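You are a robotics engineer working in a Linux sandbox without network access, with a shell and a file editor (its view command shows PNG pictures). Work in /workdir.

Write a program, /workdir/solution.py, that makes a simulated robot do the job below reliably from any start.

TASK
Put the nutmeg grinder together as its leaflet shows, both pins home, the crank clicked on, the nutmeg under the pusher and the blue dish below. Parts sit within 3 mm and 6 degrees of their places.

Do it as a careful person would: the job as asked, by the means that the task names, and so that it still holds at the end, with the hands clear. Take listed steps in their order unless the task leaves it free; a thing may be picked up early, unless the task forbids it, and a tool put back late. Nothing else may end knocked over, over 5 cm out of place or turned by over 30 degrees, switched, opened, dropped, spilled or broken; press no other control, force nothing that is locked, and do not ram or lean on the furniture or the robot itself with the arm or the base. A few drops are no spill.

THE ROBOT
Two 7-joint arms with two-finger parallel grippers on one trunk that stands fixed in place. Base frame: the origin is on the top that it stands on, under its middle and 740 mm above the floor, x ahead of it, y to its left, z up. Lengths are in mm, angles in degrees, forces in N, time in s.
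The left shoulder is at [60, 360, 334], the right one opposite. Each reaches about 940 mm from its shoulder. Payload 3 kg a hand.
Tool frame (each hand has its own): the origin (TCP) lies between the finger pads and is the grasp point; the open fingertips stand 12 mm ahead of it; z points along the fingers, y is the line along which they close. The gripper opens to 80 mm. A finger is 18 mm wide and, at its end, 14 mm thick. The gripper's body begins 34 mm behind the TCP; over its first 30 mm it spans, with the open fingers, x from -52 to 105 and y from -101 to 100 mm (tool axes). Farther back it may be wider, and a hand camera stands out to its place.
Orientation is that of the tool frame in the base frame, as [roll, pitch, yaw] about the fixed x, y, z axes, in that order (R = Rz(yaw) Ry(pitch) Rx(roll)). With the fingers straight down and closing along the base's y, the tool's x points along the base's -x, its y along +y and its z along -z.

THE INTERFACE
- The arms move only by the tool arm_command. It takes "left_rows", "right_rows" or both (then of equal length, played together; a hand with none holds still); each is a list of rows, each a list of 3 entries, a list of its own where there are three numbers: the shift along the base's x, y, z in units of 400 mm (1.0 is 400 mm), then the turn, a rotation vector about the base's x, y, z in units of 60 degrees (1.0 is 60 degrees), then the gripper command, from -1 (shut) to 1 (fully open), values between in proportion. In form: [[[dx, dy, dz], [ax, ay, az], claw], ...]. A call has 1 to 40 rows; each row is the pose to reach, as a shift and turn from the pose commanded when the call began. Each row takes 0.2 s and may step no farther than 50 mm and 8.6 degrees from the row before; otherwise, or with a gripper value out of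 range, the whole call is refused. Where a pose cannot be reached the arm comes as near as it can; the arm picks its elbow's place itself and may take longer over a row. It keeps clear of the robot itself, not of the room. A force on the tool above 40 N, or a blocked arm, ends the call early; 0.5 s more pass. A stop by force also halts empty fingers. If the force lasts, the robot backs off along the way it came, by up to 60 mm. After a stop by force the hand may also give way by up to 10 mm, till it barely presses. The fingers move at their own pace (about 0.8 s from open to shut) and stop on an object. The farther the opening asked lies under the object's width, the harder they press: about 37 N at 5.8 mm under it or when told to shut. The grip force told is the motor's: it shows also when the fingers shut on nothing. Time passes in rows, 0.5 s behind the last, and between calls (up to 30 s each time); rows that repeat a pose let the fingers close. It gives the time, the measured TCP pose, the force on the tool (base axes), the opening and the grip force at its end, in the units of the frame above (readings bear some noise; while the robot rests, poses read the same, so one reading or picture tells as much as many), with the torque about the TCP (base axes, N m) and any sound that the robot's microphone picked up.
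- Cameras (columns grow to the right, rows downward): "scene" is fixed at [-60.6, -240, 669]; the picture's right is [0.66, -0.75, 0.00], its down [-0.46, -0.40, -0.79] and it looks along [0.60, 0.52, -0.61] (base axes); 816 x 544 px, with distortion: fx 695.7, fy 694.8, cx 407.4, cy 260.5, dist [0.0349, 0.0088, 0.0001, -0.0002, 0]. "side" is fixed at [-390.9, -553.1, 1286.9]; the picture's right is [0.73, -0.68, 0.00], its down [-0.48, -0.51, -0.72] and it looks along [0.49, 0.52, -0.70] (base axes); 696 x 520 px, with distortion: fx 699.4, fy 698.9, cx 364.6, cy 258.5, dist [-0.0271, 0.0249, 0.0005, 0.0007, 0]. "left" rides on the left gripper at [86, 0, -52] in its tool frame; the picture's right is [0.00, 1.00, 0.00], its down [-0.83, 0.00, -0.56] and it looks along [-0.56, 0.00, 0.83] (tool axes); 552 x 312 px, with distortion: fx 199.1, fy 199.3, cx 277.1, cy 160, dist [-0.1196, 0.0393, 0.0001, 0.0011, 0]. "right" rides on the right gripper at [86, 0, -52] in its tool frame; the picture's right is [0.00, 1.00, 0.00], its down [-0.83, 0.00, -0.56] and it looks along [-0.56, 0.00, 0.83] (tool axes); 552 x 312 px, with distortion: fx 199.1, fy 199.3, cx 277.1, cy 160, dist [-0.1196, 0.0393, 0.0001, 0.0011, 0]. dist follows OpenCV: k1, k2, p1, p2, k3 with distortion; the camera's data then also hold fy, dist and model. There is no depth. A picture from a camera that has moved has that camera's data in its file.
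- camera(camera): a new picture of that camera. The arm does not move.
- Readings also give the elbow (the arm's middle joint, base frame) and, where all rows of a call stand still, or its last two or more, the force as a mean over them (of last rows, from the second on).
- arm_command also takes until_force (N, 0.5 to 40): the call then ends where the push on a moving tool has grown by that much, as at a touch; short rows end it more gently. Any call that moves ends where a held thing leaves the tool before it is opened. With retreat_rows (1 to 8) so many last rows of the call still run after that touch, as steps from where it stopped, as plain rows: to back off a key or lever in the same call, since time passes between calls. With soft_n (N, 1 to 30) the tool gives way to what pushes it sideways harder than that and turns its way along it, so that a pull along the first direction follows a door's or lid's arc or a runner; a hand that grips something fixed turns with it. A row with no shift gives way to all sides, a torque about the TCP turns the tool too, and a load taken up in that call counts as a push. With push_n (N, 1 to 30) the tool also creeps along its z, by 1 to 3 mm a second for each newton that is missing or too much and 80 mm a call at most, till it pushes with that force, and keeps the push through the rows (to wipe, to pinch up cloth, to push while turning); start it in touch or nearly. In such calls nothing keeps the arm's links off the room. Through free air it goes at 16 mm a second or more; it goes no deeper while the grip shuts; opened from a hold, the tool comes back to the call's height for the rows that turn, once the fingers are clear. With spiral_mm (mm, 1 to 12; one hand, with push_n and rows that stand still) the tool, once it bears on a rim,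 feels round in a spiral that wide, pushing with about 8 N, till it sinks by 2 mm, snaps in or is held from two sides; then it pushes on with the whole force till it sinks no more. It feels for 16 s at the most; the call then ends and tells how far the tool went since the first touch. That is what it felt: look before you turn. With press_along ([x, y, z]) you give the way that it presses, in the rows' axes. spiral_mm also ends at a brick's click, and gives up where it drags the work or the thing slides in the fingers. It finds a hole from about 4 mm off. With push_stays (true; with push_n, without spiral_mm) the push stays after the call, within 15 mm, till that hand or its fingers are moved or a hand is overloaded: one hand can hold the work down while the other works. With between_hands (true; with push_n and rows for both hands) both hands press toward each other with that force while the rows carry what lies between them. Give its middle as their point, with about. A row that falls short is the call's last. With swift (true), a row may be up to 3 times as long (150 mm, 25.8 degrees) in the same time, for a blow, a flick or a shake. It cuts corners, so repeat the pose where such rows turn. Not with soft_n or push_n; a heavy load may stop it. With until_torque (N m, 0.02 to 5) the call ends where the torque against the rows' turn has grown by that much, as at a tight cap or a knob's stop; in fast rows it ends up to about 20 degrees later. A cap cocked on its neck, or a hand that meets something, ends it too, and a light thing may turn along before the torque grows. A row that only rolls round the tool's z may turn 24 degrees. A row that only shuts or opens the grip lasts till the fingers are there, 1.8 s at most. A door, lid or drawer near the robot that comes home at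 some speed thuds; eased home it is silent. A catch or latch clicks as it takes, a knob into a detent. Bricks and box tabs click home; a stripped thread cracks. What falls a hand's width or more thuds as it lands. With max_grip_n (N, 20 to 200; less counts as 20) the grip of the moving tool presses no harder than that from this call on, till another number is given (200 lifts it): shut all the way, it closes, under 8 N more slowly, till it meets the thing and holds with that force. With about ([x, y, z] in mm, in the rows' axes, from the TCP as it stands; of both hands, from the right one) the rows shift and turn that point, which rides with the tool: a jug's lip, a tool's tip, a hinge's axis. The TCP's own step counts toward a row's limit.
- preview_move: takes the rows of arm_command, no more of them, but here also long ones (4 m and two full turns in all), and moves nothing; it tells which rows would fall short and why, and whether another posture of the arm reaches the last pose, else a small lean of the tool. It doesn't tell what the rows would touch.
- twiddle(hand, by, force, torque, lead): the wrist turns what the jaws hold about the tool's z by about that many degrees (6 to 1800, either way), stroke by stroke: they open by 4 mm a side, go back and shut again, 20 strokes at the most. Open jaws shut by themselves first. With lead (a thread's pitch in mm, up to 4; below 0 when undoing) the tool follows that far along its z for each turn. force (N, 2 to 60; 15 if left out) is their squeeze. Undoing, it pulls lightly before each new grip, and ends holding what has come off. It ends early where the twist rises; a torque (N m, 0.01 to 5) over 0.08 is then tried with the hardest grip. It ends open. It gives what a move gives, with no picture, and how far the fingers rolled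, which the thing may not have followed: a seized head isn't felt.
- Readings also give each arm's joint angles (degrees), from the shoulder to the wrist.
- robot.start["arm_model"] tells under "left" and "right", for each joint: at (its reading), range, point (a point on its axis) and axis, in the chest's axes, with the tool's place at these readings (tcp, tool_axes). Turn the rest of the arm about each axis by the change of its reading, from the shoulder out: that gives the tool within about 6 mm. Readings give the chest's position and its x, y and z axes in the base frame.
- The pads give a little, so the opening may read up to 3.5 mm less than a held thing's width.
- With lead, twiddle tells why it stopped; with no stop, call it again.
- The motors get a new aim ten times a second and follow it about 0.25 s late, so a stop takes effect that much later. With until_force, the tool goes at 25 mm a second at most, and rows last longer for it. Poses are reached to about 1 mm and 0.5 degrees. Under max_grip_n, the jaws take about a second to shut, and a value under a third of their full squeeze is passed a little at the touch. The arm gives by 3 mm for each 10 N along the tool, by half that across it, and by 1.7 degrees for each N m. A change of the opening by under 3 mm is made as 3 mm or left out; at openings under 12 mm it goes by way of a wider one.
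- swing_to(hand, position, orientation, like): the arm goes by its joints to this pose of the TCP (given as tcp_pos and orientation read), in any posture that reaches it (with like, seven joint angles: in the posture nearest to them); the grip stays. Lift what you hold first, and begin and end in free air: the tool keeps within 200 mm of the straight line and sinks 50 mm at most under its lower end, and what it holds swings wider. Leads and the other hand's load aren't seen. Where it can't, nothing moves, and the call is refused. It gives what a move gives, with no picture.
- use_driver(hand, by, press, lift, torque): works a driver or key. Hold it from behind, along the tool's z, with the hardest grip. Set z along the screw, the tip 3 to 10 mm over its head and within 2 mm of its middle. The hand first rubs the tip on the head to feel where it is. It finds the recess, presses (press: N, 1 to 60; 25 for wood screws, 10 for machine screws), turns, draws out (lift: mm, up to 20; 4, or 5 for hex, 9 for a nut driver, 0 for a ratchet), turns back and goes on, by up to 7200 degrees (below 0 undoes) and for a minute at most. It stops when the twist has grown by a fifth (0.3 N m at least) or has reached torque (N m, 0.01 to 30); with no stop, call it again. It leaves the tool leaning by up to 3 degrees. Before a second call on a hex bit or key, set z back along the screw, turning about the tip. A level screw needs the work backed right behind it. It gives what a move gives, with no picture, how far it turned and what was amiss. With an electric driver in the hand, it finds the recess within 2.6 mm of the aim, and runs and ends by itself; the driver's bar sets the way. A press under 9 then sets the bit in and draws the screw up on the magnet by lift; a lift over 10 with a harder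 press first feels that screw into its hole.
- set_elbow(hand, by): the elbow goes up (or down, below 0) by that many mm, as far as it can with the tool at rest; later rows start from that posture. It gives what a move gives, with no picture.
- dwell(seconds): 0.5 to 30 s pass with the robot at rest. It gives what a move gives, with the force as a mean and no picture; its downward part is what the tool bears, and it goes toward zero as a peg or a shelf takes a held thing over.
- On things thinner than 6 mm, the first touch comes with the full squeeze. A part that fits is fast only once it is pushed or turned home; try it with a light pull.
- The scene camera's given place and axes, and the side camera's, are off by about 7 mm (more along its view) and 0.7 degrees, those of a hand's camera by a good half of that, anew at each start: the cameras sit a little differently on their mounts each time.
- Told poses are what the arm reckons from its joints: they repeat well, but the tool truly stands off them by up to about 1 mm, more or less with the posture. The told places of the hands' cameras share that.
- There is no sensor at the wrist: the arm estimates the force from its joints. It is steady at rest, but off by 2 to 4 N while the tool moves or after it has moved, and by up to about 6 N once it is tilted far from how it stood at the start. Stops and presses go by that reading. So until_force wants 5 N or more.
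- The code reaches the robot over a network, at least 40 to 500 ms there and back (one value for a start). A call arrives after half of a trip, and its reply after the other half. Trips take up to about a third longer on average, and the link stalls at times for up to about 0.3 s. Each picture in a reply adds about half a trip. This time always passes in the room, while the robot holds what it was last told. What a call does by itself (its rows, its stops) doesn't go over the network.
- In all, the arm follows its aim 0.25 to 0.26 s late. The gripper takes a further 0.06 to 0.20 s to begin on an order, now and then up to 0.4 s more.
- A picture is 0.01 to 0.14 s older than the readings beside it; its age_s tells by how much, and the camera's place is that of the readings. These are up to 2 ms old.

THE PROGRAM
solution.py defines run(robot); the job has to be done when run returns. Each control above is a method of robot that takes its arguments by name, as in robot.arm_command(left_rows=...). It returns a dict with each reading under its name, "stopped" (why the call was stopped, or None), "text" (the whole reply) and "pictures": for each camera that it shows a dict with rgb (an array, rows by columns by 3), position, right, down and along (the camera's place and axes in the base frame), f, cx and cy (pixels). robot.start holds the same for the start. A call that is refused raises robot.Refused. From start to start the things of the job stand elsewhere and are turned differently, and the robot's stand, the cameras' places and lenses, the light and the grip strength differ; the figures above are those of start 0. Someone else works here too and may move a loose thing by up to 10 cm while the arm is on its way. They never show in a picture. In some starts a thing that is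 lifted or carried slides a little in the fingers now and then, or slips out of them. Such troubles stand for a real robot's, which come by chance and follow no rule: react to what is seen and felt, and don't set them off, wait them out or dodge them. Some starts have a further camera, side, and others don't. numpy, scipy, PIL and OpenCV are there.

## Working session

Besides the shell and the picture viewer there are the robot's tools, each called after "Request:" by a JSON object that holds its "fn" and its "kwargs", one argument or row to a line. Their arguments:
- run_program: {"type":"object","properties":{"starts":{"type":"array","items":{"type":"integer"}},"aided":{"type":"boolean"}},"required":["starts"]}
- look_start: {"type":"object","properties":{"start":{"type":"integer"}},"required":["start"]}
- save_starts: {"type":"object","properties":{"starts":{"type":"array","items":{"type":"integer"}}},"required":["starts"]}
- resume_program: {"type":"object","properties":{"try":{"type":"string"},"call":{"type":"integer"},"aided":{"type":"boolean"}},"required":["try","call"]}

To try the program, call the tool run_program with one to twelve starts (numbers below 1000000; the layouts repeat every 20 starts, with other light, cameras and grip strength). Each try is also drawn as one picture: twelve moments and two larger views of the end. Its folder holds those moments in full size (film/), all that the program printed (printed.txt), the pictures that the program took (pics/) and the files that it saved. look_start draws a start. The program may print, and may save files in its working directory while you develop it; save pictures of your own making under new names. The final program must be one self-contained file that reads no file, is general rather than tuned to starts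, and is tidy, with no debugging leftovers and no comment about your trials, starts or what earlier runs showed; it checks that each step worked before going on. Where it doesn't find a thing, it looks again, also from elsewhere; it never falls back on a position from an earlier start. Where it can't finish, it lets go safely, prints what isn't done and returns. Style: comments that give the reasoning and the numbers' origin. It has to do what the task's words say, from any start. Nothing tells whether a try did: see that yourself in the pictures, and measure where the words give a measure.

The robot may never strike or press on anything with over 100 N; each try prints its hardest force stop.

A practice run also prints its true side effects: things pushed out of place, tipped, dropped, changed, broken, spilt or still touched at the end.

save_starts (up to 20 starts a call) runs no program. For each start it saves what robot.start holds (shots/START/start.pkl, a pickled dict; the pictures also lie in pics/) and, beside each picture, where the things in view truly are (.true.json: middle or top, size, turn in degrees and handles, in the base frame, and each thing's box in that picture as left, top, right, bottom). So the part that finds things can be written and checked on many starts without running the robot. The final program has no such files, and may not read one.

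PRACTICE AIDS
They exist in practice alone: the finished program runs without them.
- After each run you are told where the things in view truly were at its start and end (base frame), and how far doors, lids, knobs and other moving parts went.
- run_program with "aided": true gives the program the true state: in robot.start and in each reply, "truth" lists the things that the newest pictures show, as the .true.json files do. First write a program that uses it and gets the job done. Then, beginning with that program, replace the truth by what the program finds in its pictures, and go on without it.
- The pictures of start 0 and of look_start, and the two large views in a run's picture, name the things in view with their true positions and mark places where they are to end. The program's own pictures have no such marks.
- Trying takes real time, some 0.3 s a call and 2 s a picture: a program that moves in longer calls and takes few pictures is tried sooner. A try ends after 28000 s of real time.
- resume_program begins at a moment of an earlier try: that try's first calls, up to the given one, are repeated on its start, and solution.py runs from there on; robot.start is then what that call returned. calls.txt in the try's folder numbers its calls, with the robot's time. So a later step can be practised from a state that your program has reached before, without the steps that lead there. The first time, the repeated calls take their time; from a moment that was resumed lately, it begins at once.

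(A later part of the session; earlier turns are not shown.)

```bash
cd /workdir; cat src/g_arm.py
```

```text
# ---------------------------------------------------------------------------
# Moving an arm
# ---------------------------------------------------------------------------


SLIDE = 20.0    # mm that a part may slide before it leaves the fingers: the length of their pads


class Trouble(Exception):
    """A step did not work; the text says what was seen or felt."""


class Arm:
    def __init__(self, job, hand, parking):
        self.job, self.robot, self.hand = job, job.robot, hand
        self.chain = Chain(self.robot.start, hand)
        self.mount = Mount()
        self.opening = 80.0                 # what the fingers were last told
        self.load, self.grip = None, None   # the part in the hand, and its pose in the tool frame
        self.taken, self.held_width = None, 0.0     # that pose and the opening when it was gripped
        self.source = None                  # where it lay before
        self.marks, self.slid = None, False     # its edges in the last picture, and whether they have ever moved
        self.daring = 0.0                   # how much of the margins a plan may use up
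        self.swivels = (0,)                 # how far aside a plan may turn the elbow to take a part
        self.swivel = 0                     # how far aside it is now
        self.parking, self.parked = parking, self.chain.solve(parking)[0][0]
        self.other = None
        self.barred = []                    # poses that looked reachable, but are not

    def read(self, what):
        return np.array(self.job.reply[self.hand + "_" + what], float)

    @property
    def T(self):
        return pose(self.read("tcp_pos"), Rotation.from_euler("xyz", self.read("orientation"), degrees=True).as_matrix())

    @property
    def width(self):
        return float(self.read("width"))

    def force(self):
        key = "mean force" if self.hand + "_mean force" in self.job.reply else "ft_force"
        return self.read(key)

    def as_rows(self, poses):
        """Rows through poses. They count from the pose as it reads, so a steady sag drops out."""
        now = self.T
        return {self.hand + "_rows": [[((T[:3, 3] - now[:3, 3]) / 400).tolist(), (untwist(T @ inv(now))[3:] / 60).tolist(),
                                       self.opening / 40 - 1] for T in poses]}

    def rows(self, poses, opening=None, **options):
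        self.opening = self.opening if opening is None else float(np.clip(opening, 0, 80))
        return self.job.call("arm_command", **self.as_rows(poses), **options)

    def step(self, shift):
        """Rows for a small shift. Under load they must count from the pose as commanded, not as it reads."""
        return {self.hand + "_rows": [[(np.asarray(shift) / 400).tolist(), [0, 0, 0], self.opening / 40 - 1]] * 3}

    def check_load(self):
        if self.load and (self.width < self.held_width - 6 or "left the tool" in str(self.job.reply["stopped"])):
            name, self.load = self.load, None
            self.job.places[name] = self.T @ self.grip
            self.job.lost.add(name)
            raise Trouble(f"the {name} slipped out of the fingers")

    def load_balls(self):
        """The part in the hand. One that has slid may hang lower."""
        if self.load:
            lower = inv(self.T) @ shifted(self.T @ self.grip, -UP * SLIDE)
            return np.vstack([load_balls(self.load, T) for T in [self.grip] + [lower] * self.slid])
        return None

    def follow(self, poses, opening=None):
        """Runs through poses in free air, and makes sure that it got there."""
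        while poses:
            now = self.T
            # The arm shares a turn of the hand out among its joints, so its elbow is seen to every 70 degrees.
            n = next((k for k, T in enumerate(poses[:38]) if k and gap(now, T)[1] > 70), min(len(poses), 38))
            piece, poses = poses[:n], poses[n:]
            reply = self.rows(line(now, piece[0], 45, 8) + piece[1:], opening)
            self.check_load()
            if reply["stopped"] or gap(self.T, piece[-1])[0] > 8:
                self.barred.append((poses or piece)[-1])
                raise Trouble(f"the {self.hand} arm did not get where it was sent ({reply['stopped'] or 'out of reach'})")
            self.tidy_elbow()

    def move(self, T, step=20.0, opening=None):
        self.follow(line(self.T, T, step), opening)

    def settle(self, T):
        """Takes out what a move left of its error."""
        for _ in range(2):
            mm, degrees = gap(self.T, T)
            if mm > 0.25 or degrees > 0.15:
                self.rows(line(self.T, T, 5) + [T])

    def fingers(self, opening, **options):
        self.rows([self.T] * 2, opening, **options)
        for _ in range(4):
            before = self.width
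            self.rows([self.T])
            if abs(self.width - before) < 0.3:
                break

    def push(self, way, length, force, step=1.5):
        """Goes up to `length` along `way` till the push has grown by `force`; tells whether it touched."""
        now = self.T
        reply = self.rows(line(now, shifted(now, way * length), max(step, length / 38)), until_force=force)
        self.check_load()
        return bool(reply["stopped"])

    def reach_in(self, T):
        """Feels its way along the fingers to T; tells whether it got there. In some postures the force reading
        jumps while the arm moves, so only a second stop at the same place counts."""
        left = (T - self.T)[:3, 3] @ T[:3, 2]
        while left > 4 and self.push(T[:3, 2], left - 3, 12, 4):
            before, left = left, (T - self.T)[:3, 3] @ T[:3, 2]
            dbg("   stop", round(left, 1), self.force().round(1))
            if before - left < 1.5:
                return False
        self.settle(T)
        return True

    def tidy_elbow(self):
        """The arm lets its elbow drift aside; the plans, and the room to the wall, count on it on top."""
        q, room = self.chain.solve(self.T)
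        if not self.swivel and room[0] > 0 and np.linalg.norm(self.chain.frames(q[0])[0][:3, 3] - self.read("elbow")) > 35:
            self.job.call("set_elbow", hand=self.hand, by=100)

    def reaches(self, T):
        """Asks the robot, which keeps a wider berth of itself in places, whether a pose can be had."""
        self.other.park()
        first, last = self.chain.solve([self.T, T])[0]
        way = list(self.chain.frames(np.linspace(first, last, 8)[1:-1])[3]) + [T]
        if "no clear posture" in self.job.call("preview_move", **self.as_rows(way))["text"]:
            self.barred.append(T)
            dbg("  barred", self.hand, fmt(T))
            return False
        return True

    def look(self):
        reply = self.job.call("camera", camera=self.hand)
        dbg_look(self, reply)
        load = [(SHAPES[self.load], self.T @ self.grip)] if self.load else []
        return View(reply["pictures"][self.hand], self.mount, self.T, self.width, load)

    def links(self, q):
        elbow, fore, wrist, _ = self.chain.frames(q)
        shoulder = elbow @ TR(-CRANKED, 0, -UPPER) @ RZ(-self.chain.sign * q[..., 2])
        return np.concatenate([placed(shoulder, SHOULDER), placed(elbow, ELBOW), placed(fore, FOREARM),
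                               placed(wrist, WRIST_LINK)], -2)

    def pedestals(self):
        """Both arms' fixed feet and the camera mast between them, as they measure in the pictures, with the
        berth that the robot keeps of them."""
        feet = [(pose(arm.chain.shoulder * [1, 1, 0] + [0, 0, z]), np.array([r, r, h]), True)
                for arm, radius in ((self, 78), (self.other, 87)) for r, z, h in ((90, 30, 30), (radius, 200, 200))]
        between = (self.chain.shoulder + self.other.chain.shoulder) / 2
        return feet + [(pose(between), np.array([60, 60, 600]), True)]

    def as_solids(self, q=None):
        """This arm as something that the other may hit."""
        q = self.read("joint angles") if q is None else q
        tool = self.chain.frames(q)[3]
        balls = [(pose(b[:3]), np.full(3, b[3]), True) for b in self.links(q)]
        return balls + [(tool @ TR(0, 0, -80), np.array([32, 104, 46]), False),
                        (tool @ TR(70, 0, -65), np.array([38, 22, 32]), False),
                        (tool @ TR(0, 0, -11), np.array([11, 60, 23]), False),
                        (tool @ TR(0, 0, -140), np.array([75, 75, 30]), True)]

    def hand_clearance(self, tool, width, solids, extra=None, far=40.0, fingers=1.0):
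        """Air (mm, beyond the margins) between the hand at each pose and the solids. That at the fingers
        counts `fingers` times."""
        hand = HAND if extra is None else np.vstack([HAND, extra])
        return np.minimum(distance(placed(tool, hand), solids + self.pedestals(), far),
                          fingers * distance(placed(tool, finger_balls(width)), solids, far / fingers))

    def clearance(self, q, width, solids, extra=None, far=40.0, fingers=1.0):
        """The same for the whole arm in each posture."""
        return np.minimum(self.hand_clearance(self.chain.frames(q)[3], width, solids, extra, far, fingers),
                          distance(self.links(q), solids, far))

    def can_be_at(self, T, load=True):
        """Whether the arm reaches a pose, and touches nothing there (with its load, if that counts)."""
        q, room = self.chain.solve(T)
        solids = solids_of(self.job.places, but=[self.load]) + self.other.as_solids()
        return room[0] > 0 and self.clearance(q, self.width, solids, self.load_balls() if load else None)[0] > -3

    def way_to(self, T, opening=None, swivel=0):
        """Postures that lead to T and keep clear of all that is known, straight in the joints if that will do."""
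        solids = solids_of(self.job.places, but=[self.load]) + self.other.as_solids()
        width = self.width if self.load or opening is None else max(self.width, opening)
        load = self.load_balls()
        (first,), (room,) = self.chain.solve(self.T)
        if self.swivel or room < -10:
            first = self.read("joint angles")
        (last,), (room,) = self.chain.solve(T, swivel)
        ends = self.clearance(np.array([first, last]), width, solids, load)

        def postures(way):
            return np.vstack([np.linspace(a, b, int(np.abs(b - a).max() / 2.5) + 2)[1:] for a, b in zip(way, way[1:])])

        def is_clear(q, air):
            # Near its ends, a way needs no more air than they have themselves.
            P = self.chain.frames(np.vstack([first, q]))[3][:, :3, 3]
            wanted = np.minimum.reduce([np.full(len(q), air),
                                        ends[0] - 1 + air / 100 * np.linalg.norm(P[1:] - P[0], axis=1),
                                        ends[1] - 1 + air / 100 * np.linalg.norm(P[1:] - P[-1], axis=1)])
            return all((self.clearance(q[k::4], width, solids, load, air + 1) >= wanted[k::4]).all()
                       for k in (2, 0, 1, 3) if len(q) > k)

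        for air, tries in ((15, 30), (8, 120), (3, 300), (1, 0)) if room > 0 and ends[1] > -3 else ():
            for q in map(postures, self.ways(first, last, swivel, tries)):
                if is_clear(q, air):
                    dbg("   way", self.hand, air, len(q)) if air < 15 else None
                    return q
        dbg("   no way", self.hand, round(room, 1), ends.round(1), first.round(), last.round(), self.read("joint angles").round())
        return None

    def go(self, way, T, opening=None, swivel=0):
        """Goes through postures to T. Rows leave the posture to the arm, so to and from an odd one it goes by its
        joints, 15 degrees at a time."""
        poses = list(self.chain.frames(way)[3][:-1]) + [T]
        if not (swivel or self.swivel):
            return self.follow(thinned(self.T, poses, 25 if self.load else 40), opening)
        self.swivel = swivel or self.swivel
        self.rows([self.T], opening)
        for q, S in list(zip(way, poses))[::-6][::-1]:
            reply = self.job.call("swing_to", hand=self.hand, position=S[:3, 3].tolist(), like=q.tolist(),
                                  orientation=Rotation.from_matrix(S[:3, :3]).as_euler("xyz", degrees=True).tolist())
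            dbg("   swing", q.round(), (self.read("joint angles") - q).round(), np.round(gap(self.T, S), 1), reply["time"])
            self.check_load()
            if reply["stopped"] or np.abs(self.read("joint angles") - q)[3:].max() > 25:
                raise Trouble(f"the {self.hand} arm did not get into its posture")
        self.swivel = swivel

    def travel(self, T, opening=None, swivel=0):
        way = self.way_to(T, opening, swivel)
        if way is None:
            self.barred.append(T)
            raise Trouble(f"the {self.hand} arm finds no clear way")
        self.go(way, T, opening, swivel)

    def look_from(self, poses):
        """A list with one picture, from the first of the poses that can be got to; or an empty one."""
        self.other.park()
        for T in poses:
            way = self.way_to(T, 80) if self.can_be_at(T) else None
            if way is not None:
                self.go(way, T, None if self.load else 80)
                return [self.look()]
        return []

    def come_over(self, T):
        """Brings the load to a pose or, if there is room, so far above it that a slide on the way does no harm."""
        self.other.park()
        high = shifted(T, UP * SLIDE)
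        self.travel(high if self.can_be_at(high) else T)

    def park(self):
        if gap(self.T, self.parking)[0] > 20:
            self.travel(self.parking)

    def ways(self, first, last, swivel, tries):
        """Ways in the joints: the straight one, then over the top, then by random postures; short ones first."""
        def exits(q, swivel):
            T = self.chain.frames(q)[3]
            poses = [shifted(T @ TR(0, 0, -back), UP * up) for up in ((15, 30, 45, 90) if swivel else (50, 110, 180))
                     for back in (0, 50)]
            found, room = self.chain.solve(poses, swivel)
            lifts = [[]] + [[p] for p, r in zip(found, room) if r > JOINT_ROOM and np.abs(p - q).max() < 60]
            # From a corner close to its foot, the arm may first have to swing round that as it is.
            return lifts + [way + [[q, *way][-1] + a * np.eye(7)[0]] for way in lifts for a in (50, 75, -50) if swivel or tries > 200]

        yield from sorted(([first] + a + b[::-1] + [last] for a in exits(first, self.swivel) for b in exits(last, swivel)),
                          key=lambda way: np.abs(np.diff(way, axis=0)[:, :6]).max(1).sum() + len(way))
        dice = np.random.default_rng(tries)
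        for k in range(tries):
            # Leaning the upper arm back and opening the elbow lifts the hand and hardly tilts it.
            spread, lift = np.array([1, 1, 0, 1, 1, 1, 2]) * (4 + 25 * k / tries), np.array([0, -12, 0, 0, 0, 12, 0])
            vias = [first + (last - first) * t + dice.normal(size=7) * spread + lift for t in np.sort(dice.random(1 + k % 2))]
            yield [first, *np.clip(vias, self.chain.limits[:, 0] + JOINT_ROOM, self.chain.limits[:, 1] - JOINT_ROOM), last]


def thinned(start, poses, step):
    """As few of the poses as keep each row within `step` mm and 7 degrees."""
    kept = [start]
    for before, T in zip([start] + poses, poses):
        mm, degrees = gap(kept[-1], T)
        if (mm > step or degrees > 7) and before is not kept[-1]:
            kept += line(kept[-1], before, step, 7)
    return kept[1:] + line(kept[-1], poses[-1], step, 7)
```

```bash
cd /workdir; cat src/h_plan.py
```

```text
# ---------------------------------------------------------------------------
# Planning: which hand takes a part how, and where the base has to stand for that
# ---------------------------------------------------------------------------

# The leaflet's steps 2 to 11: the part, what takes it, its pose on that, the way in, how deep it goes in,
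# and how far short of home the hand may let go of it (a drum that sticks out farther tips in the housing's
# mouth). The pins come from the base's label side (-y).
Seat = namedtuple("Seat", "taker pose way depth shorts")
SEATS = {
    "column": Seat("base", TR(SOCKET_X, 0, 16), -UP, 23, (0,)),
    "pin1": Seat("base", TR(SOCKET_X, -22, 29) @ RX(-90), EYE4[1, :3], 49, (0, 8, 16)),
    "housing": Seat("column", TR(0, 0, 56.5), -UP, 23.5, (0,)),
    "pin2": Seat("housing", TR(0, -22, 10.5) @ RX(-90), EYE4[1, :3], 49, (0, 8, 16)),
    "drum": Seat("housing", TR(41, 0, AXLE_Z) @ RZ(180) @ RY(90), -EYE4[0, :3], 72, (19,)),
    "crank": Seat("housing", TR(-51.8, 0, AXLE_Z) @ RZ(90) @ RX(90), EYE4[0, :3], 17, (0,)),
    "chute": Seat("housing", TR(0, 0, 81), -UP, 12, (0,)),
    "nutmeg": Seat("chute", TR(0, 0, -7.5), -UP, 50, (48,)),
    "pusher": Seat("chute", TR(0, 0, 13.5), -UP, 28.5, (11,)),
    "dish": Seat("base", TR(RECESS_X, 0, 12), -UP, 4, (0,)),
}
HANGING = TR(-51.8, 0, AXLE_Z) @ RY(90)     # the crank on the housing once it is let go
PUSHED = ("pin1", "pin2", "drum")           # these go the last of their way before the fingertips
BALL = TR(55.5, 0, -14)                     # the ball on the crank


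def lean(heading, tilt):
    """The tool pointing down, turned about the upright, its fingers tilted toward its camera's side."""
    return RZ(heading) @ RY(tilt) @ DOWN


def grasps(frame, headings, width, best, ahead=0.0, most=65, cost=0):
    """Tool poses round a point of a part, which lies `ahead` of the TCP; the width there; what each costs."""
    return [(frame @ lean(heading, tilt) @ TR(0, 0, -ahead), width, cost + abs(tilt - best) / 15)
            for heading in headings for tilt in range(-most, most + 1, 5)]


# The points are high enough for the fingertips (12 to 15 mm under the TCP) to clear what is below.
GRASPS = {
    # Closing along the base, the pads bear its weight's lever; across it, it would swing between them.
    "base": grasps(TR(SOCKET_X, 0, 32), (90, 270), 43.7, 0, most=20),
    "column": grasps(TR(0, 0, 70), SQUARE, 30, 10),
    "pin": grasps(RX(90) @ TR(0, -17.5, 8), (270,), 18, 35) + grasps(RX(90) @ TR(0, -17.5, 8), (90,), 18, -60),
    # The housing is taken by its collar or by its ends; where room is short, by one side of its ends.
    "housing": (grasps(TR(0, 0, 86), (0, 180), 45.2, 10) + grasps(TR(-2, 0, 79), (90, 270), 54, 10)
                + [grasp for y in (19, -19) for grasp in grasps(TR(-2, y, 71), (90, 270), 54, 0, most=15, cost=5)]),
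    "drum": grasps(RY(-90) @ TR(17, 0, 1), (180,), 45.4, 35) + grasps(RY(-90) @ TR(17, 0, 1), (0,), 45.4, -20),
    # The crank is taken by its ball, with one finger's side against its arm (15.2 mm wide). Without that
    # backing it would turn in the fingers, and sit askew, when it is pressed on.
    "crank": [(RX(-90 * up) @ TR(55.5, up * (9.3 / np.cos(a) + 7.6 * np.tan(abs(a))), 0) @ lean(heading, np.degrees(a))
               @ TR(0, 0, -3.5), 27.6, abs(a * up * (180 - heading) / 90 - 0.2) * 4)
              for up in (1, -1) for heading in (90, 270) for a in np.radians(range(-42, 43, 6))],
    "chute": grasps(TR(0, 0, 32), SQUARE, 36, 5),
    "nutmeg": grasps(TR(0, 0, 11), ROUND, 22, 0, 6, 30),
    # Held by its round knob, the pusher may turn in the fingers, so its square body is preferred.
    "pusher": grasps(TR(0, 0, 33), SQUARE, 27.5, 5) + grasps(TR(0, 0, 50), ROUND, 23, 5, 4, 50, cost=4),
    "dish": grasps(TR(0, 0, 23.4), ROUND, 56, -20, 7, 40),
}
GRASPS = {name: sorted((grasp for grasp in table if distance(placed(grasp[0][None], HAND), SHAPES[name].solids, table=False) > 0),
                       key=lambda grasp: grasp[2]) for name, table in GRASPS.items()}


def pinches(point, width, axis):
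    """Tool poses all round a point of a part, closing along its x, y or z (0, 1, 2). Near the table, the point
    has to lie toward the fingertips."""
    return [(TR(*point) @ (RZ(90), EYE4, RX(90))[axis] @ RY(angle) @ RZ(flip) @ TR(0, 0, -ahead), width, 3 + ahead / 8)
            for angle in range(0, 360, 10) for flip in (0, 180) for ahead in (0, 4, 8)]


# Just to be moved or stood up, a part can be taken wherever it has two faces in parallel.
PINCHES = {
    "base": [], "nutmeg": [],
    "column": [((0, 0, z), 30, axis) for z in (70, 50) for axis in (0, 1)],
    "pin": [((0, 0, -11), 18, 0), ((0, 0, 30), 6, 0)],
    "housing": [((0, 0, z), width, axis) for z, width in ((86, 45.2), (10, 44)) for axis in (0, 1)]
    + [((-2, 0, z), 54, 0) for z in (79, 28)] + [((x, 0, AXLE_Z), 56.4, 1) for x in (14, -18)],
    "drum": [((0, 0, z), 45.4, 0) for z in (17, 36, 56)],
    "crank": [((0, 0, 11), 22, 2), ((55.5, 0, -11.6), 32.4, 2), ((0, 0, 11), 28, 1), ((0, 0, 16), 28, 0)]
    + [((55.5, 0, -14), 27.6, axis) for axis in (0, 1)],
    "chute": [((0, 0, z), 36, 0) for z in (32, 21)],
    "pusher": [((0, 0, z), 27.5, 0) for z in (30, 14)] + [((0, 0, 50), 23, 0)],
    "dish": [((0, 0, z), 56, 0) for z in (23.4, 18)],
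}


def all_holds(name):
    """The grasps, and the pinches in which only the pads come near the part: poses, widths and costs."""
    solids = SHAPES[name].solids
    table = [hold for pinch in PINCHES[name] for hold in pinches(*pinch)
             if distance(placed(hold[0][None], np.vstack([HAND, finger_balls(hold[1] + 5)])), solids, table=False) > 0]
    return tuple(np.array(column) for column in zip(*GRASPS[name] + table))


HOLDS = {name: all_holds(name) for name in GRASPS}

GOOD = 8.0                  # mm of air, or degrees of joint room, beyond which more is no use
GAPE, SLACKEN = 20.0, 10.0  # how much wider than a part the fingers stand to take it, and to let it go
BACK, LIFT = 40.0, 20.0     # mm of straight way before a grasp, and of straight lift after it

# Where a part is to be let go, the way in, the length of that way, and what this choice costs.
Goal = namedtuple("Goal", "pose way length cost seat short")
# `lying` is the part's pose as the grasp counts it.
Plan = namedtuple("Plan", "name worth margin arm grasp width lying goal")


def goals_for(name, places):
    seat = SEATS[name]
    way = places[seat.taker][:3, :3] @ seat.way
    # The crank goes on with its arm to either side, level or aslant; let go, it swings down.
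    turns = [(side + a, abs(a) / 30) for a in (0, 20, -20, 40, -40, 60, -60) for side in (0, 180)] if name == "crank" else [(0, 0)]
    return [Goal(shifted(places[seat.taker] @ seat.pose @ RZ(a), -way * short), way, seat.depth - short,
                 cost + (short - seat.shorts[0]) / 4, seat.pose @ RZ(a), short) for a, cost in turns for short in seat.shorts]


def goal_on_table(T):
    return Goal(T, -UP, 0.0, 0.0, None, 0)


def entry(goal):
    """The shift from a goal to where the free move ends and the way in begins."""
    return -goal.way * (goal.length + 12) + UP * 5 * (goal.way[2] < -0.5)


def margins(arm, stages, width, solids, swivel=0):
    """For each of many choices, the least margin over a move. Each stage is a stack of poses, and is joined
    to the first by a straight line."""
    least = np.where(stages[0][:, 2, 2] < -0.2, GOOD, -99.0)       # no hand gets under a part on a table
    for T in arm.barred:
        for poses in stages:
            alike = np.einsum("nij,ij->n", poses[:, :3, :3], T[:3, :3]) > 1 + 2 * np.cos(np.radians(7))
            least[alike & (np.linalg.norm(poses[:, :3, 3] - T[:3, 3], axis=1) < 15)] = -99
    postures = np.zeros((len(stages), len(least), 7))
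    for q, poses in zip(postures, stages):
        k = np.nonzero(least > 0)[0]
        q[k], room = arm.chain.solve(poses[k], swivel)
        # On a straight line, the arm cannot change over to another posture.
        steady = np.abs(q[k] - postures[0, k]).max(1, initial=0) < 40
        least[k] = np.minimum(least[k], np.where(steady, room - JOINT_ROOM + arm.daring, -99))
    # Fingers have to come close to things, so a millimetre there counts as four.
    for q in postures:
        k = np.nonzero(least > 0)[0]
        least[k] = np.minimum(least[k], arm.clearance(q[k], width, solids, far=GOOD, fingers=4) + arm.daring)
    for poses in stages[1:] if len(least) else ():
        for part in np.linspace(0, 1, int(gap(stages[0][0], poses[0])[0] / 12) + 2)[1:-1]:
            k = np.nonzero(least > 0)[0]
            tool = stages[0][k] + part * (poses[k] - stages[0][k])
            least[k] = np.minimum(least[k], arm.hand_clearance(tool, width, solids, far=GOOD, fingers=4) + arm.daring)
    return least


def plan_takes(arm, T, width, solids):
    """For a stack of grasps, the margin, and the elbow's swivel that gives it; an odd posture counts a quarter."""
    stages = [T, T @ TR(0, 0, -BACK), TR(0, 0, LIFT) @ T]
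    rated = np.array([margins(arm, stages, min(width + GAPE, 80), solids, swivel) / (4 if swivel else 1) for swivel in arm.swivels])
    alone = distance(placed(T, finger_balls(width)), solids, 1, table=False) > 0     # nothing else between the fingers
    return np.where(alone, rated.max(0), -99), np.array(arm.swivels)[rated.argmax(0)]


def is_laid_out(name, T):
    """Whether a part rests flat on the table, or as it did on the rest, with the same side up as at first. The crank
    may lie on either side."""
    levels = np.array([lying[2] for lying, _ in LYING[name][:1 + (name == "crank")] + first_pose(name)])
    return (np.abs(alike_poses(name, T)[:, None, 2] - levels) < [0.06, 0.06, 0.06, 1]).all(2).any()


def aslant(T):
    """What grasps cost: a part is best taken with the fingers closing level, and not far from upright."""
    return 10 * np.abs(T[..., 2, 1]) + (1 + T[..., 2, 2])


def plan_move(arm, name, places, goals, enough=np.inf):
    """The best way for one hand to bring a part to one of the goals, or None. Cheap grasps are tried first.
    A part that has no place counts as lying wherever that suits the grasp."""
    if name in places and not is_laid_out(name, places[name]):
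        return None
    table, alike = GRASPS[kind(name)], alike_poses(name, places[name]) if name in places else LYING[name][0][0][None]
    solids, best, known = solids_of(places, but=[name]) + arm.other.as_solids(arm.other.parked), None, {}
    for first in range(0, len(table), 24):
        G, widths, costs = (np.array(column) for column in zip(*table[first:first + 24]))
        if best and (best.worth >= GOOD - costs[0] or best.margin >= enough):
            break
        for width in set(widths):
            for goal in goals:
                k = np.nonzero((widths == width) & (GOOD - costs - goal.cost > (best.worth if best else -99)))[0]
                T = goal.pose @ G[k]
                put = margins(arm, [T, pose(entry(goal)) @ T, T @ TR(0, 0, -BACK)], width + SLACKEN, solids)
                k, put = k[put > 0], put[put > 0]
                if not len(k):
                    continue
                T = (alike[:, None] @ G[k]).reshape(-1, 4, 4)
                # Symmetry brings the same tool pose up again and again, so each is rated once.
                keys = [S.round(2).tobytes() for S in T + 1000]
                new = list({key: i for i, key in enumerate(keys) if key not in known}.values())
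                if new:
                    N = T[new]
                    rated = plan_takes(arm, N, width, solids)[0] if name in places else distance(placed(N, HAND), [], GOOD)
                    known.update(zip([keys[i] for i in new], rated))
                margin = np.minimum(np.reshape([known[key] for key in keys], (len(alike), -1)), put)
                worth = np.where(margin > 0, margin - costs[k] - goal.cost - aslant(T).reshape(margin.shape), -99)
                i, j = np.unravel_index(worth.argmax(), worth.shape)
                if worth[i, j] > (best.worth if best else -99):
                    best = Plan(name, worth[i, j], margin[i, j], arm, G[k[j]], width, alike[i], goal)
    return best


Push = namedtuple("Push", "worth margin arm pose opening way")


def ranked(arm, poses, costs, margin, opening, way=None):
    return [Push(margin[k] - costs[k], margin[k], arm, poses[k], opening, way) for k in np.argsort(costs - margin) if margin[k] > 0]


def plan_pushes(arm, name, places, short):
    """All ways for a hand to push a pin or the drum home with the fingertips' leading edge, best first. A pin
    is pushed with shut fingers, 2 mm over its axis; on the drum's rim (radius 20 to 25 mm) they stand 30 mm
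    apart, and the hand may roll about the drum."""
    seat, opening = SEATS[name], 30 if name == "drum" else 0
    frame = (places[seat.taker] @ pose(seat.pose[:3, 3]) @ RZ(np.degrees(np.arctan2(seat.way[1], seat.way[0])))
             @ (EYE4 if name == "drum" else TR(-22, 0, 2)))
    choices = [(frame @ RX(roll) @ lean(heading, side * tilt) @ TR(-9 * side, 0, -12), abs(roll) / 60 + abs(tilt - 40) / 20)
               for roll in (range(-90, 91, 15) if name == "drum" else (0,))
               for heading, side in ((180, 1), (0, -1)) for tilt in range(8, 76, 6)]
    T, costs = (np.array(column) for column in zip(*choices))
    solids = solids_of(places, but=[name]) + arm.other.as_solids(arm.other.parked)
    return ranked(arm, T, costs, margins(arm, [T, pose(-frame[:3, 0] * (short + 25)) @ T], opening, solids), opening)


def plan_turns(arm, places, spin):
    """All ways for a hand to take the drum's rim (50.5 mm across) and turn it by the motion `spin`, best first."""
    middle = places["housing"] @ TR(43, 0, AXLE_Z)
    choices = [(middle @ RX(roll) @ lean(heading, side * tilt), abs(roll) / 60 + abs(tilt - 35) / 20)
               for roll in range(-60, 61, 10) for heading, side in ((0, 1), (180, -1)) for tilt in range(15, 66, 5)]
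    T, costs = (np.array(column) for column in zip(*choices))
    solids = solids_of(places, but=["drum"]) + arm.other.as_solids(arm.other.parked)
    stages = [S @ back for S in (T, spin @ T) for back in (EYE4, TR(0, 0, -BACK))]
    return ranked(arm, T, costs, margins(arm, stages, 50.5 + GAPE, solids), 50.5 + GAPE)


def best_of(plans):
    return max(filter(None, plans), key=lambda plan: plan.worth, default=None)


def backstop(arm, T, pushes):
    """Of the pushes on the drum, the best beside the arm that holds the crank at the tool pose T."""
    helper, q = arm.other, arm.chain.solve([T, T @ TR(0, 0, -BACK)])[0]
    postures = helper.chain.solve([push.pose for push in pushes])[0]
    air = helper.clearance(postures, 30, arm.as_solids(q[0]), far=GOOD) + arm.daring
    return best_of(push._replace(worth=push.worth - max(push.margin - a, 0), margin=min(push.margin, a))
                   for push, a in zip(pushes, air) if a > 0)


def built_up_to(name, places):
    """The places as they will be when it is this part's turn."""
    places = dict(places)
    for earlier, seat in list(SEATS.items())[:list(SEATS).index(name)]:
        places[earlier] = places[seat.taker] @ (HANGING if earlier == "crank" else seat.pose)
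    return places


def with_push(plan, push):
    """A plan is only as good as the push that goes with it."""
    lost = push and max(plan.margin - push.margin, 0)
    return push and plan._replace(worth=plan.worth - lost, margin=plan.margin - lost)


def plan_step(arms, name, places, enough=np.inf):
    """The best plan for one of the leaflet's steps, or None. The first arm, which stands in front of the
    work, is preferred."""
    best, goals = None, goals_for(name, places)
    for arm, cost in zip(arms, (0, 3)):
        pushes = plan_pushes(arm.other, "drum", places, 0) if name == "crank" else None
        for some in [goals] if pushes is None else [[goal] for goal in goals if pushes]:
            if best and (best.worth >= GOOD - cost - some[0].cost or best.margin >= enough):
                break
            plan = plan_move(arm, name, places, some, enough)
            if plan and pushes:
                plan = with_push(plan, backstop(arm, plan.goal.pose @ plan.grasp, pushes))
            best = best_of([best, plan and plan._replace(worth=plan.worth - cost)])
    if best and name in PUSHED:
        return with_push(best, best_of(push for arm in arms for push in plan_pushes(arm, name, places, best.goal.short + 2)))
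    return best


LOOSE = ("column", "housing", "crank", "chute", "nutmeg", "pusher", "dish")     # these stand on the bare table
HARDEST_FIRST = ("pin1", "pin2", "dish", "crank", "drum", "housing", "column", "chute", "pusher", "nutmeg")
UNDOABLE, ONE_MOVE = 50.0, 4.0      # what it costs if a step can't be done, and to move a part once more


def without(places, names):
    return {name: T for name, T in places.items() if name not in names}


def has_air(name, poses, places):
    return air_round(name, poses, places, 11) > 10


def table_corner(places):
    """The x and y to which the table surely reaches on its two open sides, ahead and to the right. Its edges run
    along the base's axes, and lie beyond the feet of the rest and the leaflet and the middles of the parts."""
    P = np.vstack([apply(T, SHAPES[name].tri.reshape(-1, 3) if name in ("rest", "leaflet") else np.zeros((1, 3)))
                   for name, T in places.items() if name in ("rest", "leaflet", *LOOSE)])
    return P[P[:, 2] < 12, 0].max(), P[P[:, 2] < 12, 1].min()


def table_spots(name, places, yaws, step, lying=None):
    """Poses of a part all over the table before the leaflet, on a grid through its present place."""
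    (x, y), (far, near) = np.round(places[name][:2, 3]) % step, table_corner(places)
    inset = {"base": 60, "drum": 45, "crank": 40, "pin": 35, "nutmeg": 60}.get(kind(name), 25)    # a nutmeg may roll
    lying = LYING[name][0][0] if lying is None else lying
    return np.array([TR(i, j, 0) @ RZ(yaw) @ lying for i in np.arange(x, far - inset, step) if i > 190
                     for j in np.arange(y, places["leaflet"][1, 3], step) if j > near + inset for yaw in yaws])


def lack(arms, names, places, floor=UNDOABLE, undoable=UNDOABLE):
    """What these steps lack of a fair margin, summed up. The sum ends once it has passed `floor`."""
    total = 0.0
    for name in sorted(names, key=HARDEST_FIRST.index):
        if total >= floor:
            break
        plan = plan_step(arms, name, built_up_to(name, places), enough=3)
        # The dish goes in close under the housing wherever the base stands.
        total += max((1 if name == "dish" else 3) - plan.margin, 0) if plan else undoable
    return total


def rate_holds(arm, name, T, places, among=True, taking=True):
    """For each hold on a part at T, the margin with which a hand takes it or lets it go, and the alike pose that
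    gives this margin."""
    G, widths, _ = HOLDS[kind(name)]
    solids, alike = solids_of(places, but=[name]) + arm.other.as_solids(arm.other.parked), alike_poses(name, T)
    tool = alike[:, None] @ G
    usable = among & (np.abs(tool[..., 2, 1]) < 0.4) & (tool[..., 2, 2] < -0.2) & (tool[..., 2, 3] > 12)
    margin = np.full(usable.shape, -99.0)
    for width in set(widths[usable.any(0)]):
        k = usable & (widths == width)
        # Symmetry brings the same tool pose up again and again, so each is rated once.
        _, first, again = np.unique((tool[k].reshape(-1, 16) + 1000).round(2), True, True, axis=0)
        S = tool[k][first]
        rated = (plan_takes(arm, S, width, solids)[0] if taking else
                 margins(arm, [S, TR(0, 0, 17) @ S, S @ TR(0, 0, -BACK)], width + SLACKEN, solids))
        margin[k] = rated[again.ravel()]
    best = (margin - aslant(tool) * (margin > 0) / 99).argmax(0)
    return margin[best, np.arange(len(G))], alike[best]


def plan_shifts(arms, name, spots, places):
    """Yields how a part is moved, for each of the spots on the table that it can be moved to."""
    G, widths, costs = HOLDS[kind(name)]
    takes = [(arm, *rate_holds(arm, name, places[name], places)) for arm in arms]
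    for T in spots:
        for arm, take, lying in takes if has_air(name, T, places)[0] else ():
            put, there = rate_holds(arm, name, T, places, take > 0, False)
            margin = np.minimum(take, put)
            worth = np.where(margin > 0, margin - costs - aslant(lying @ G) - aslant(there @ G), -99)
            k = worth.argmax()
            if margin[k] > 0:
                yield Plan(name, worth[k], margin[k], arm, G[k], widths[k], lying[k], goal_on_table(there[k]))
                break


def plan_shift(arms, name, T, places):
    return next(plan_shifts(arms, name, [T], places), None)


# Let go in these poses, a dish that lay upside down and a crank that lay on its hub fall over to the better.
TIPPING = {"dish": laid("dish", (RX(100), 360)), "crank": laid("crank", (RX(-110), 360), (RX(110), 360))}


def unease(arms, spots):
    """The left hand is most at ease some 450 mm from its shoulder."""
    return np.abs(np.linalg.norm(spots[:, :2, 3] - arms[0].chain.shoulder[:2], axis=1) - 450) / 3


def plan_stopover(arms, name, spots, goals, places):
    """No one hold brings the part to any of the goals. So it is first laid down, turned or tipped, on a roomy one
    of the spots, where it can be taken with a hold that does; if need be, twice."""
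    roomy = []
    for T in spots[np.argsort(unease(arms, spots) - air_round(name, spots, without(places, ["rest"]), 90))]:
        if len(roomy) < 4 and all(gap(T, other)[0] > 80 for other in roomy):
            roomy.append(T)
    poses = np.array([pose(T[:3, 3] * [1, 1, 0]) @ RZ(yaw) @ lying for T in roomy
                      for lying, period in LYING[name] + TIPPING.get(name, []) for yaw in range(0, period, 30)])
    poses = poses[has_air(name, poses, places)]
    rated = np.array([rate_holds(arms[0], name, T, places)[0] for T in poses])
    onward = np.max([rate_holds(arms[0], name, T, places, taking=False)[0] for T in goals], 0)
    for _ in range(2):
        worth = np.minimum(rated, onward).max(1)
        plan = next(plan_shifts(arms, name, poses[np.argsort(-worth)[:(worth > 0).sum()]], places), None)
        if plan:
            return plan
        onward = np.minimum(rated, worth[:, None]).max(0)
    return None


def plan_site(arms, places):
    """Where the base should stand, or None if it may stay. Drum and crank come from its two ends and the pins
    from its front, so the leaflet is best behind it. Loose parts can be cleared away, at a cost."""
    base, front, bare = places["base"], yaw_of(places["leaflet"]), without(places, LOOSE)
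    sites = table_spots("base", places, front + np.arange(-45, 46, 15), 20)
    sites = sites[has_air("base", sites, bare)]
    costs = (ONE_MOVE * (1 + sum(~has_air("base", sites, {name: places[name]}) for name in LOOSE))
             + [gap(T, base)[0] / 100 + abs(wrap(yaw_of(T) - front)) / 30 for T in sites])
    best, least = None, UNDOABLE
    for tries, (cost, T) in enumerate([(0.0, base)] + sorted(zip(costs, sites), key=lambda site: site[0])):
        if cost >= least - 1 or (tries > 60 and least < UNDOABLE):
            break
        cost += lack(arms, SEATS, {**bare, "base": T}, least - cost)
        if cost < least and (T is base or plan_shift(arms, "base", T, bare)):
            covered = [name for name in LOOSE if not has_air("base", T, {name: places[name]})[0]]
            cost += lack(arms, SEATS, {**without(places, covered), "base": T}, least - cost, ONE_MOVE)
            if cost < least:
                best, least = None if T is base else T, cost
    return best


def blockers(doable, places, loose):
    """The fewest loose parts that must go elsewhere for something to become doable; None if that won't do."""
    gone = list(loose)
    if not doable(without(places, gone)):
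        return None
    for name in loose:
        if doable(without(places, set(gone) - {name})):
            gone.remove(name)
    return gone


def plan_aside(arms, doable, places, steps, site):
    """A move of a loose part that brings something nearer to being doable, and spoils none of the steps that
    are left, for which the base will stand on `site`; or None."""
    gone = blockers(doable, places, sorted(steps, key=lambda name: name in LOOSE)) or []
    for name in gone:
        def can_be_taken(places):
            return any(rate_holds(arm, name, places[name], places)[0].max() > 0 for arm in arms)

        def can_follow(step, T):
            later = {**without(places, gone), name: T, "base": site}
            return lack(arms, [step], without(later, [name] if T is None else [])) < UNDOABLE

        def will_do(T):
            return (can_follow(name, T) and doable({**without(places, gone), name: T})
                    and all(can_follow(step, T) for step in kept))

        if not can_be_taken(places):
            plan = plan_aside(arms, can_be_taken, places, [step for step in steps if step != name], site)
            if plan:
                return plan
            continue
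        spots = table_spots(name, places, range(0, LYING[name][0][1], 45), 30)
        spots = spots[has_air(name, spots, places) & has_air(name, spots, {"base": site})]
        # The tower needs 150 mm round it. A little chance keeps the tries from crowding on one place.
        costs = (unease(arms, spots) + np.maximum(150 - np.linalg.norm(spots[:, :3, 3] - apply(site, [SOCKET_X, 0, 0]), axis=1), 0)
                 + 60 * np.random.default_rng(0).random(len(spots)))
        kept = [step for step in steps if step == name or can_follow(step, None)]
        spots = spots[np.argsort(costs)[:250]]
        plan = next((plan for plan in plan_shifts(arms, name, spots, places) if will_do(plan.goal.pose)), None)
        goals = [] if plan else list(islice(filter(will_do, spots), 8))
        plan = plan_stopover(arms, name, spots, goals, places) if goals else plan
        if plan:
            return plan
    return None


NUDGE = 70.0    # mm; so far from the tower, a hand gets at any part


def plan_nudges(arm, name, places):
    """All ways for the shut fingers to slide a part toward more room. They come down 20 mm behind it, since their
    tips measure 17 mm from the middle to a corner, and pass 3 mm over the table, the rest or the base's plate."""
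    T, pushes, (far, near) = places[name], [], table_corner(places)
    solids = solids_of(places, but=[name]) + arm.other.as_solids(arm.other.parked)
    middle = middle_of(name, T)
    points = apply(T, SHAPES[name].edges[:, :3]) - middle
    for way in RZ(np.arange(0, 360, 20))[:, :3, 0]:
        air = air_round(name, [shifted(T, way * k + UP) for k in (0, 20, 45, NUDGE)], places, 80)
        x, y, _ = middle + way * NUDGE
        if air[1:].min() < min(air[0], 0) - 1 or x > far - 25 or y < near + 25:
            continue
        behind = middle * [1, 1, 0] + way * ((points @ way)[np.abs(points @ np.cross(UP, way)) < 17].min() - 20)
        choices = [(pose(behind + UP * (floor + 3 + 9 * abs(np.sin(np.radians(tilt))))) @ lean(heading, tilt) @ TR(0, 0, -12),
                    floor / 4 + abs(tilt) / 30 - air[-1] / 4)
                   for floor in (0, 10, 16) if floor < middle[2] for heading in ROUND for tilt in range(-24, 55, 13)]
        S, costs = (np.array(column) for column in zip(*choices))
        stages = [S, S @ TR(0, 0, -BACK), pose(way * (NUDGE + 5)) @ S, pose(way * (NUDGE + 5)) @ S @ TR(0, 0, -BACK)]
        margin = np.minimum(margins(arm, stages, 0, solids), margins(arm, stages[:2], 0, solids_of({name: T})))
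        pushes += ranked(arm, S, costs, margin, 0, way)
    return pushes


# The hand camera in the tool frame, as the robot's description gives it.
CAMERA = TR(86, 0, -52) @ RY(-34) @ RZ(90)


def plan_views(arm, places, point, heading, slope, reach):
    """The best tool poses from which the camera sees a point, from about `reach` mm away, looking along `heading`
    and `slope` degrees downward. The point lies above the picture's middle, clear of the fingers."""
    choices = [(pose(point) @ RZ(heading + turned) @ RY(90 + min(slope + steeper, 90)) @ RZ(roll - 90)
                @ TR(0, 0, -reach - farther) @ RX(-10) @ inv(CAMERA),
                abs(turned) / 12 + steeper / 8 + farther / 25 + abs(roll) / 200)
               for turned in (0, -20, 20, -45, 45) for steeper in (0, 12, 25) for farther in (0, 40, 90)
               for roll in range(-180, 180, 45)]
    T, costs = (np.array(column) for column in zip(*choices))
    q, room = arm.chain.solve(T)
    k = np.nonzero(room > JOINT_ROOM + 3)[0]
    solids = solids_of(places, but=[arm.load]) + arm.other.as_solids()
    air = arm.clearance(q[k], 80, solids, arm.load_balls(), 25)
    k, air = k[air > 10], air[air > 10]
    return T[k[np.argsort(costs[k] - air / 5)[:3]]]
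```

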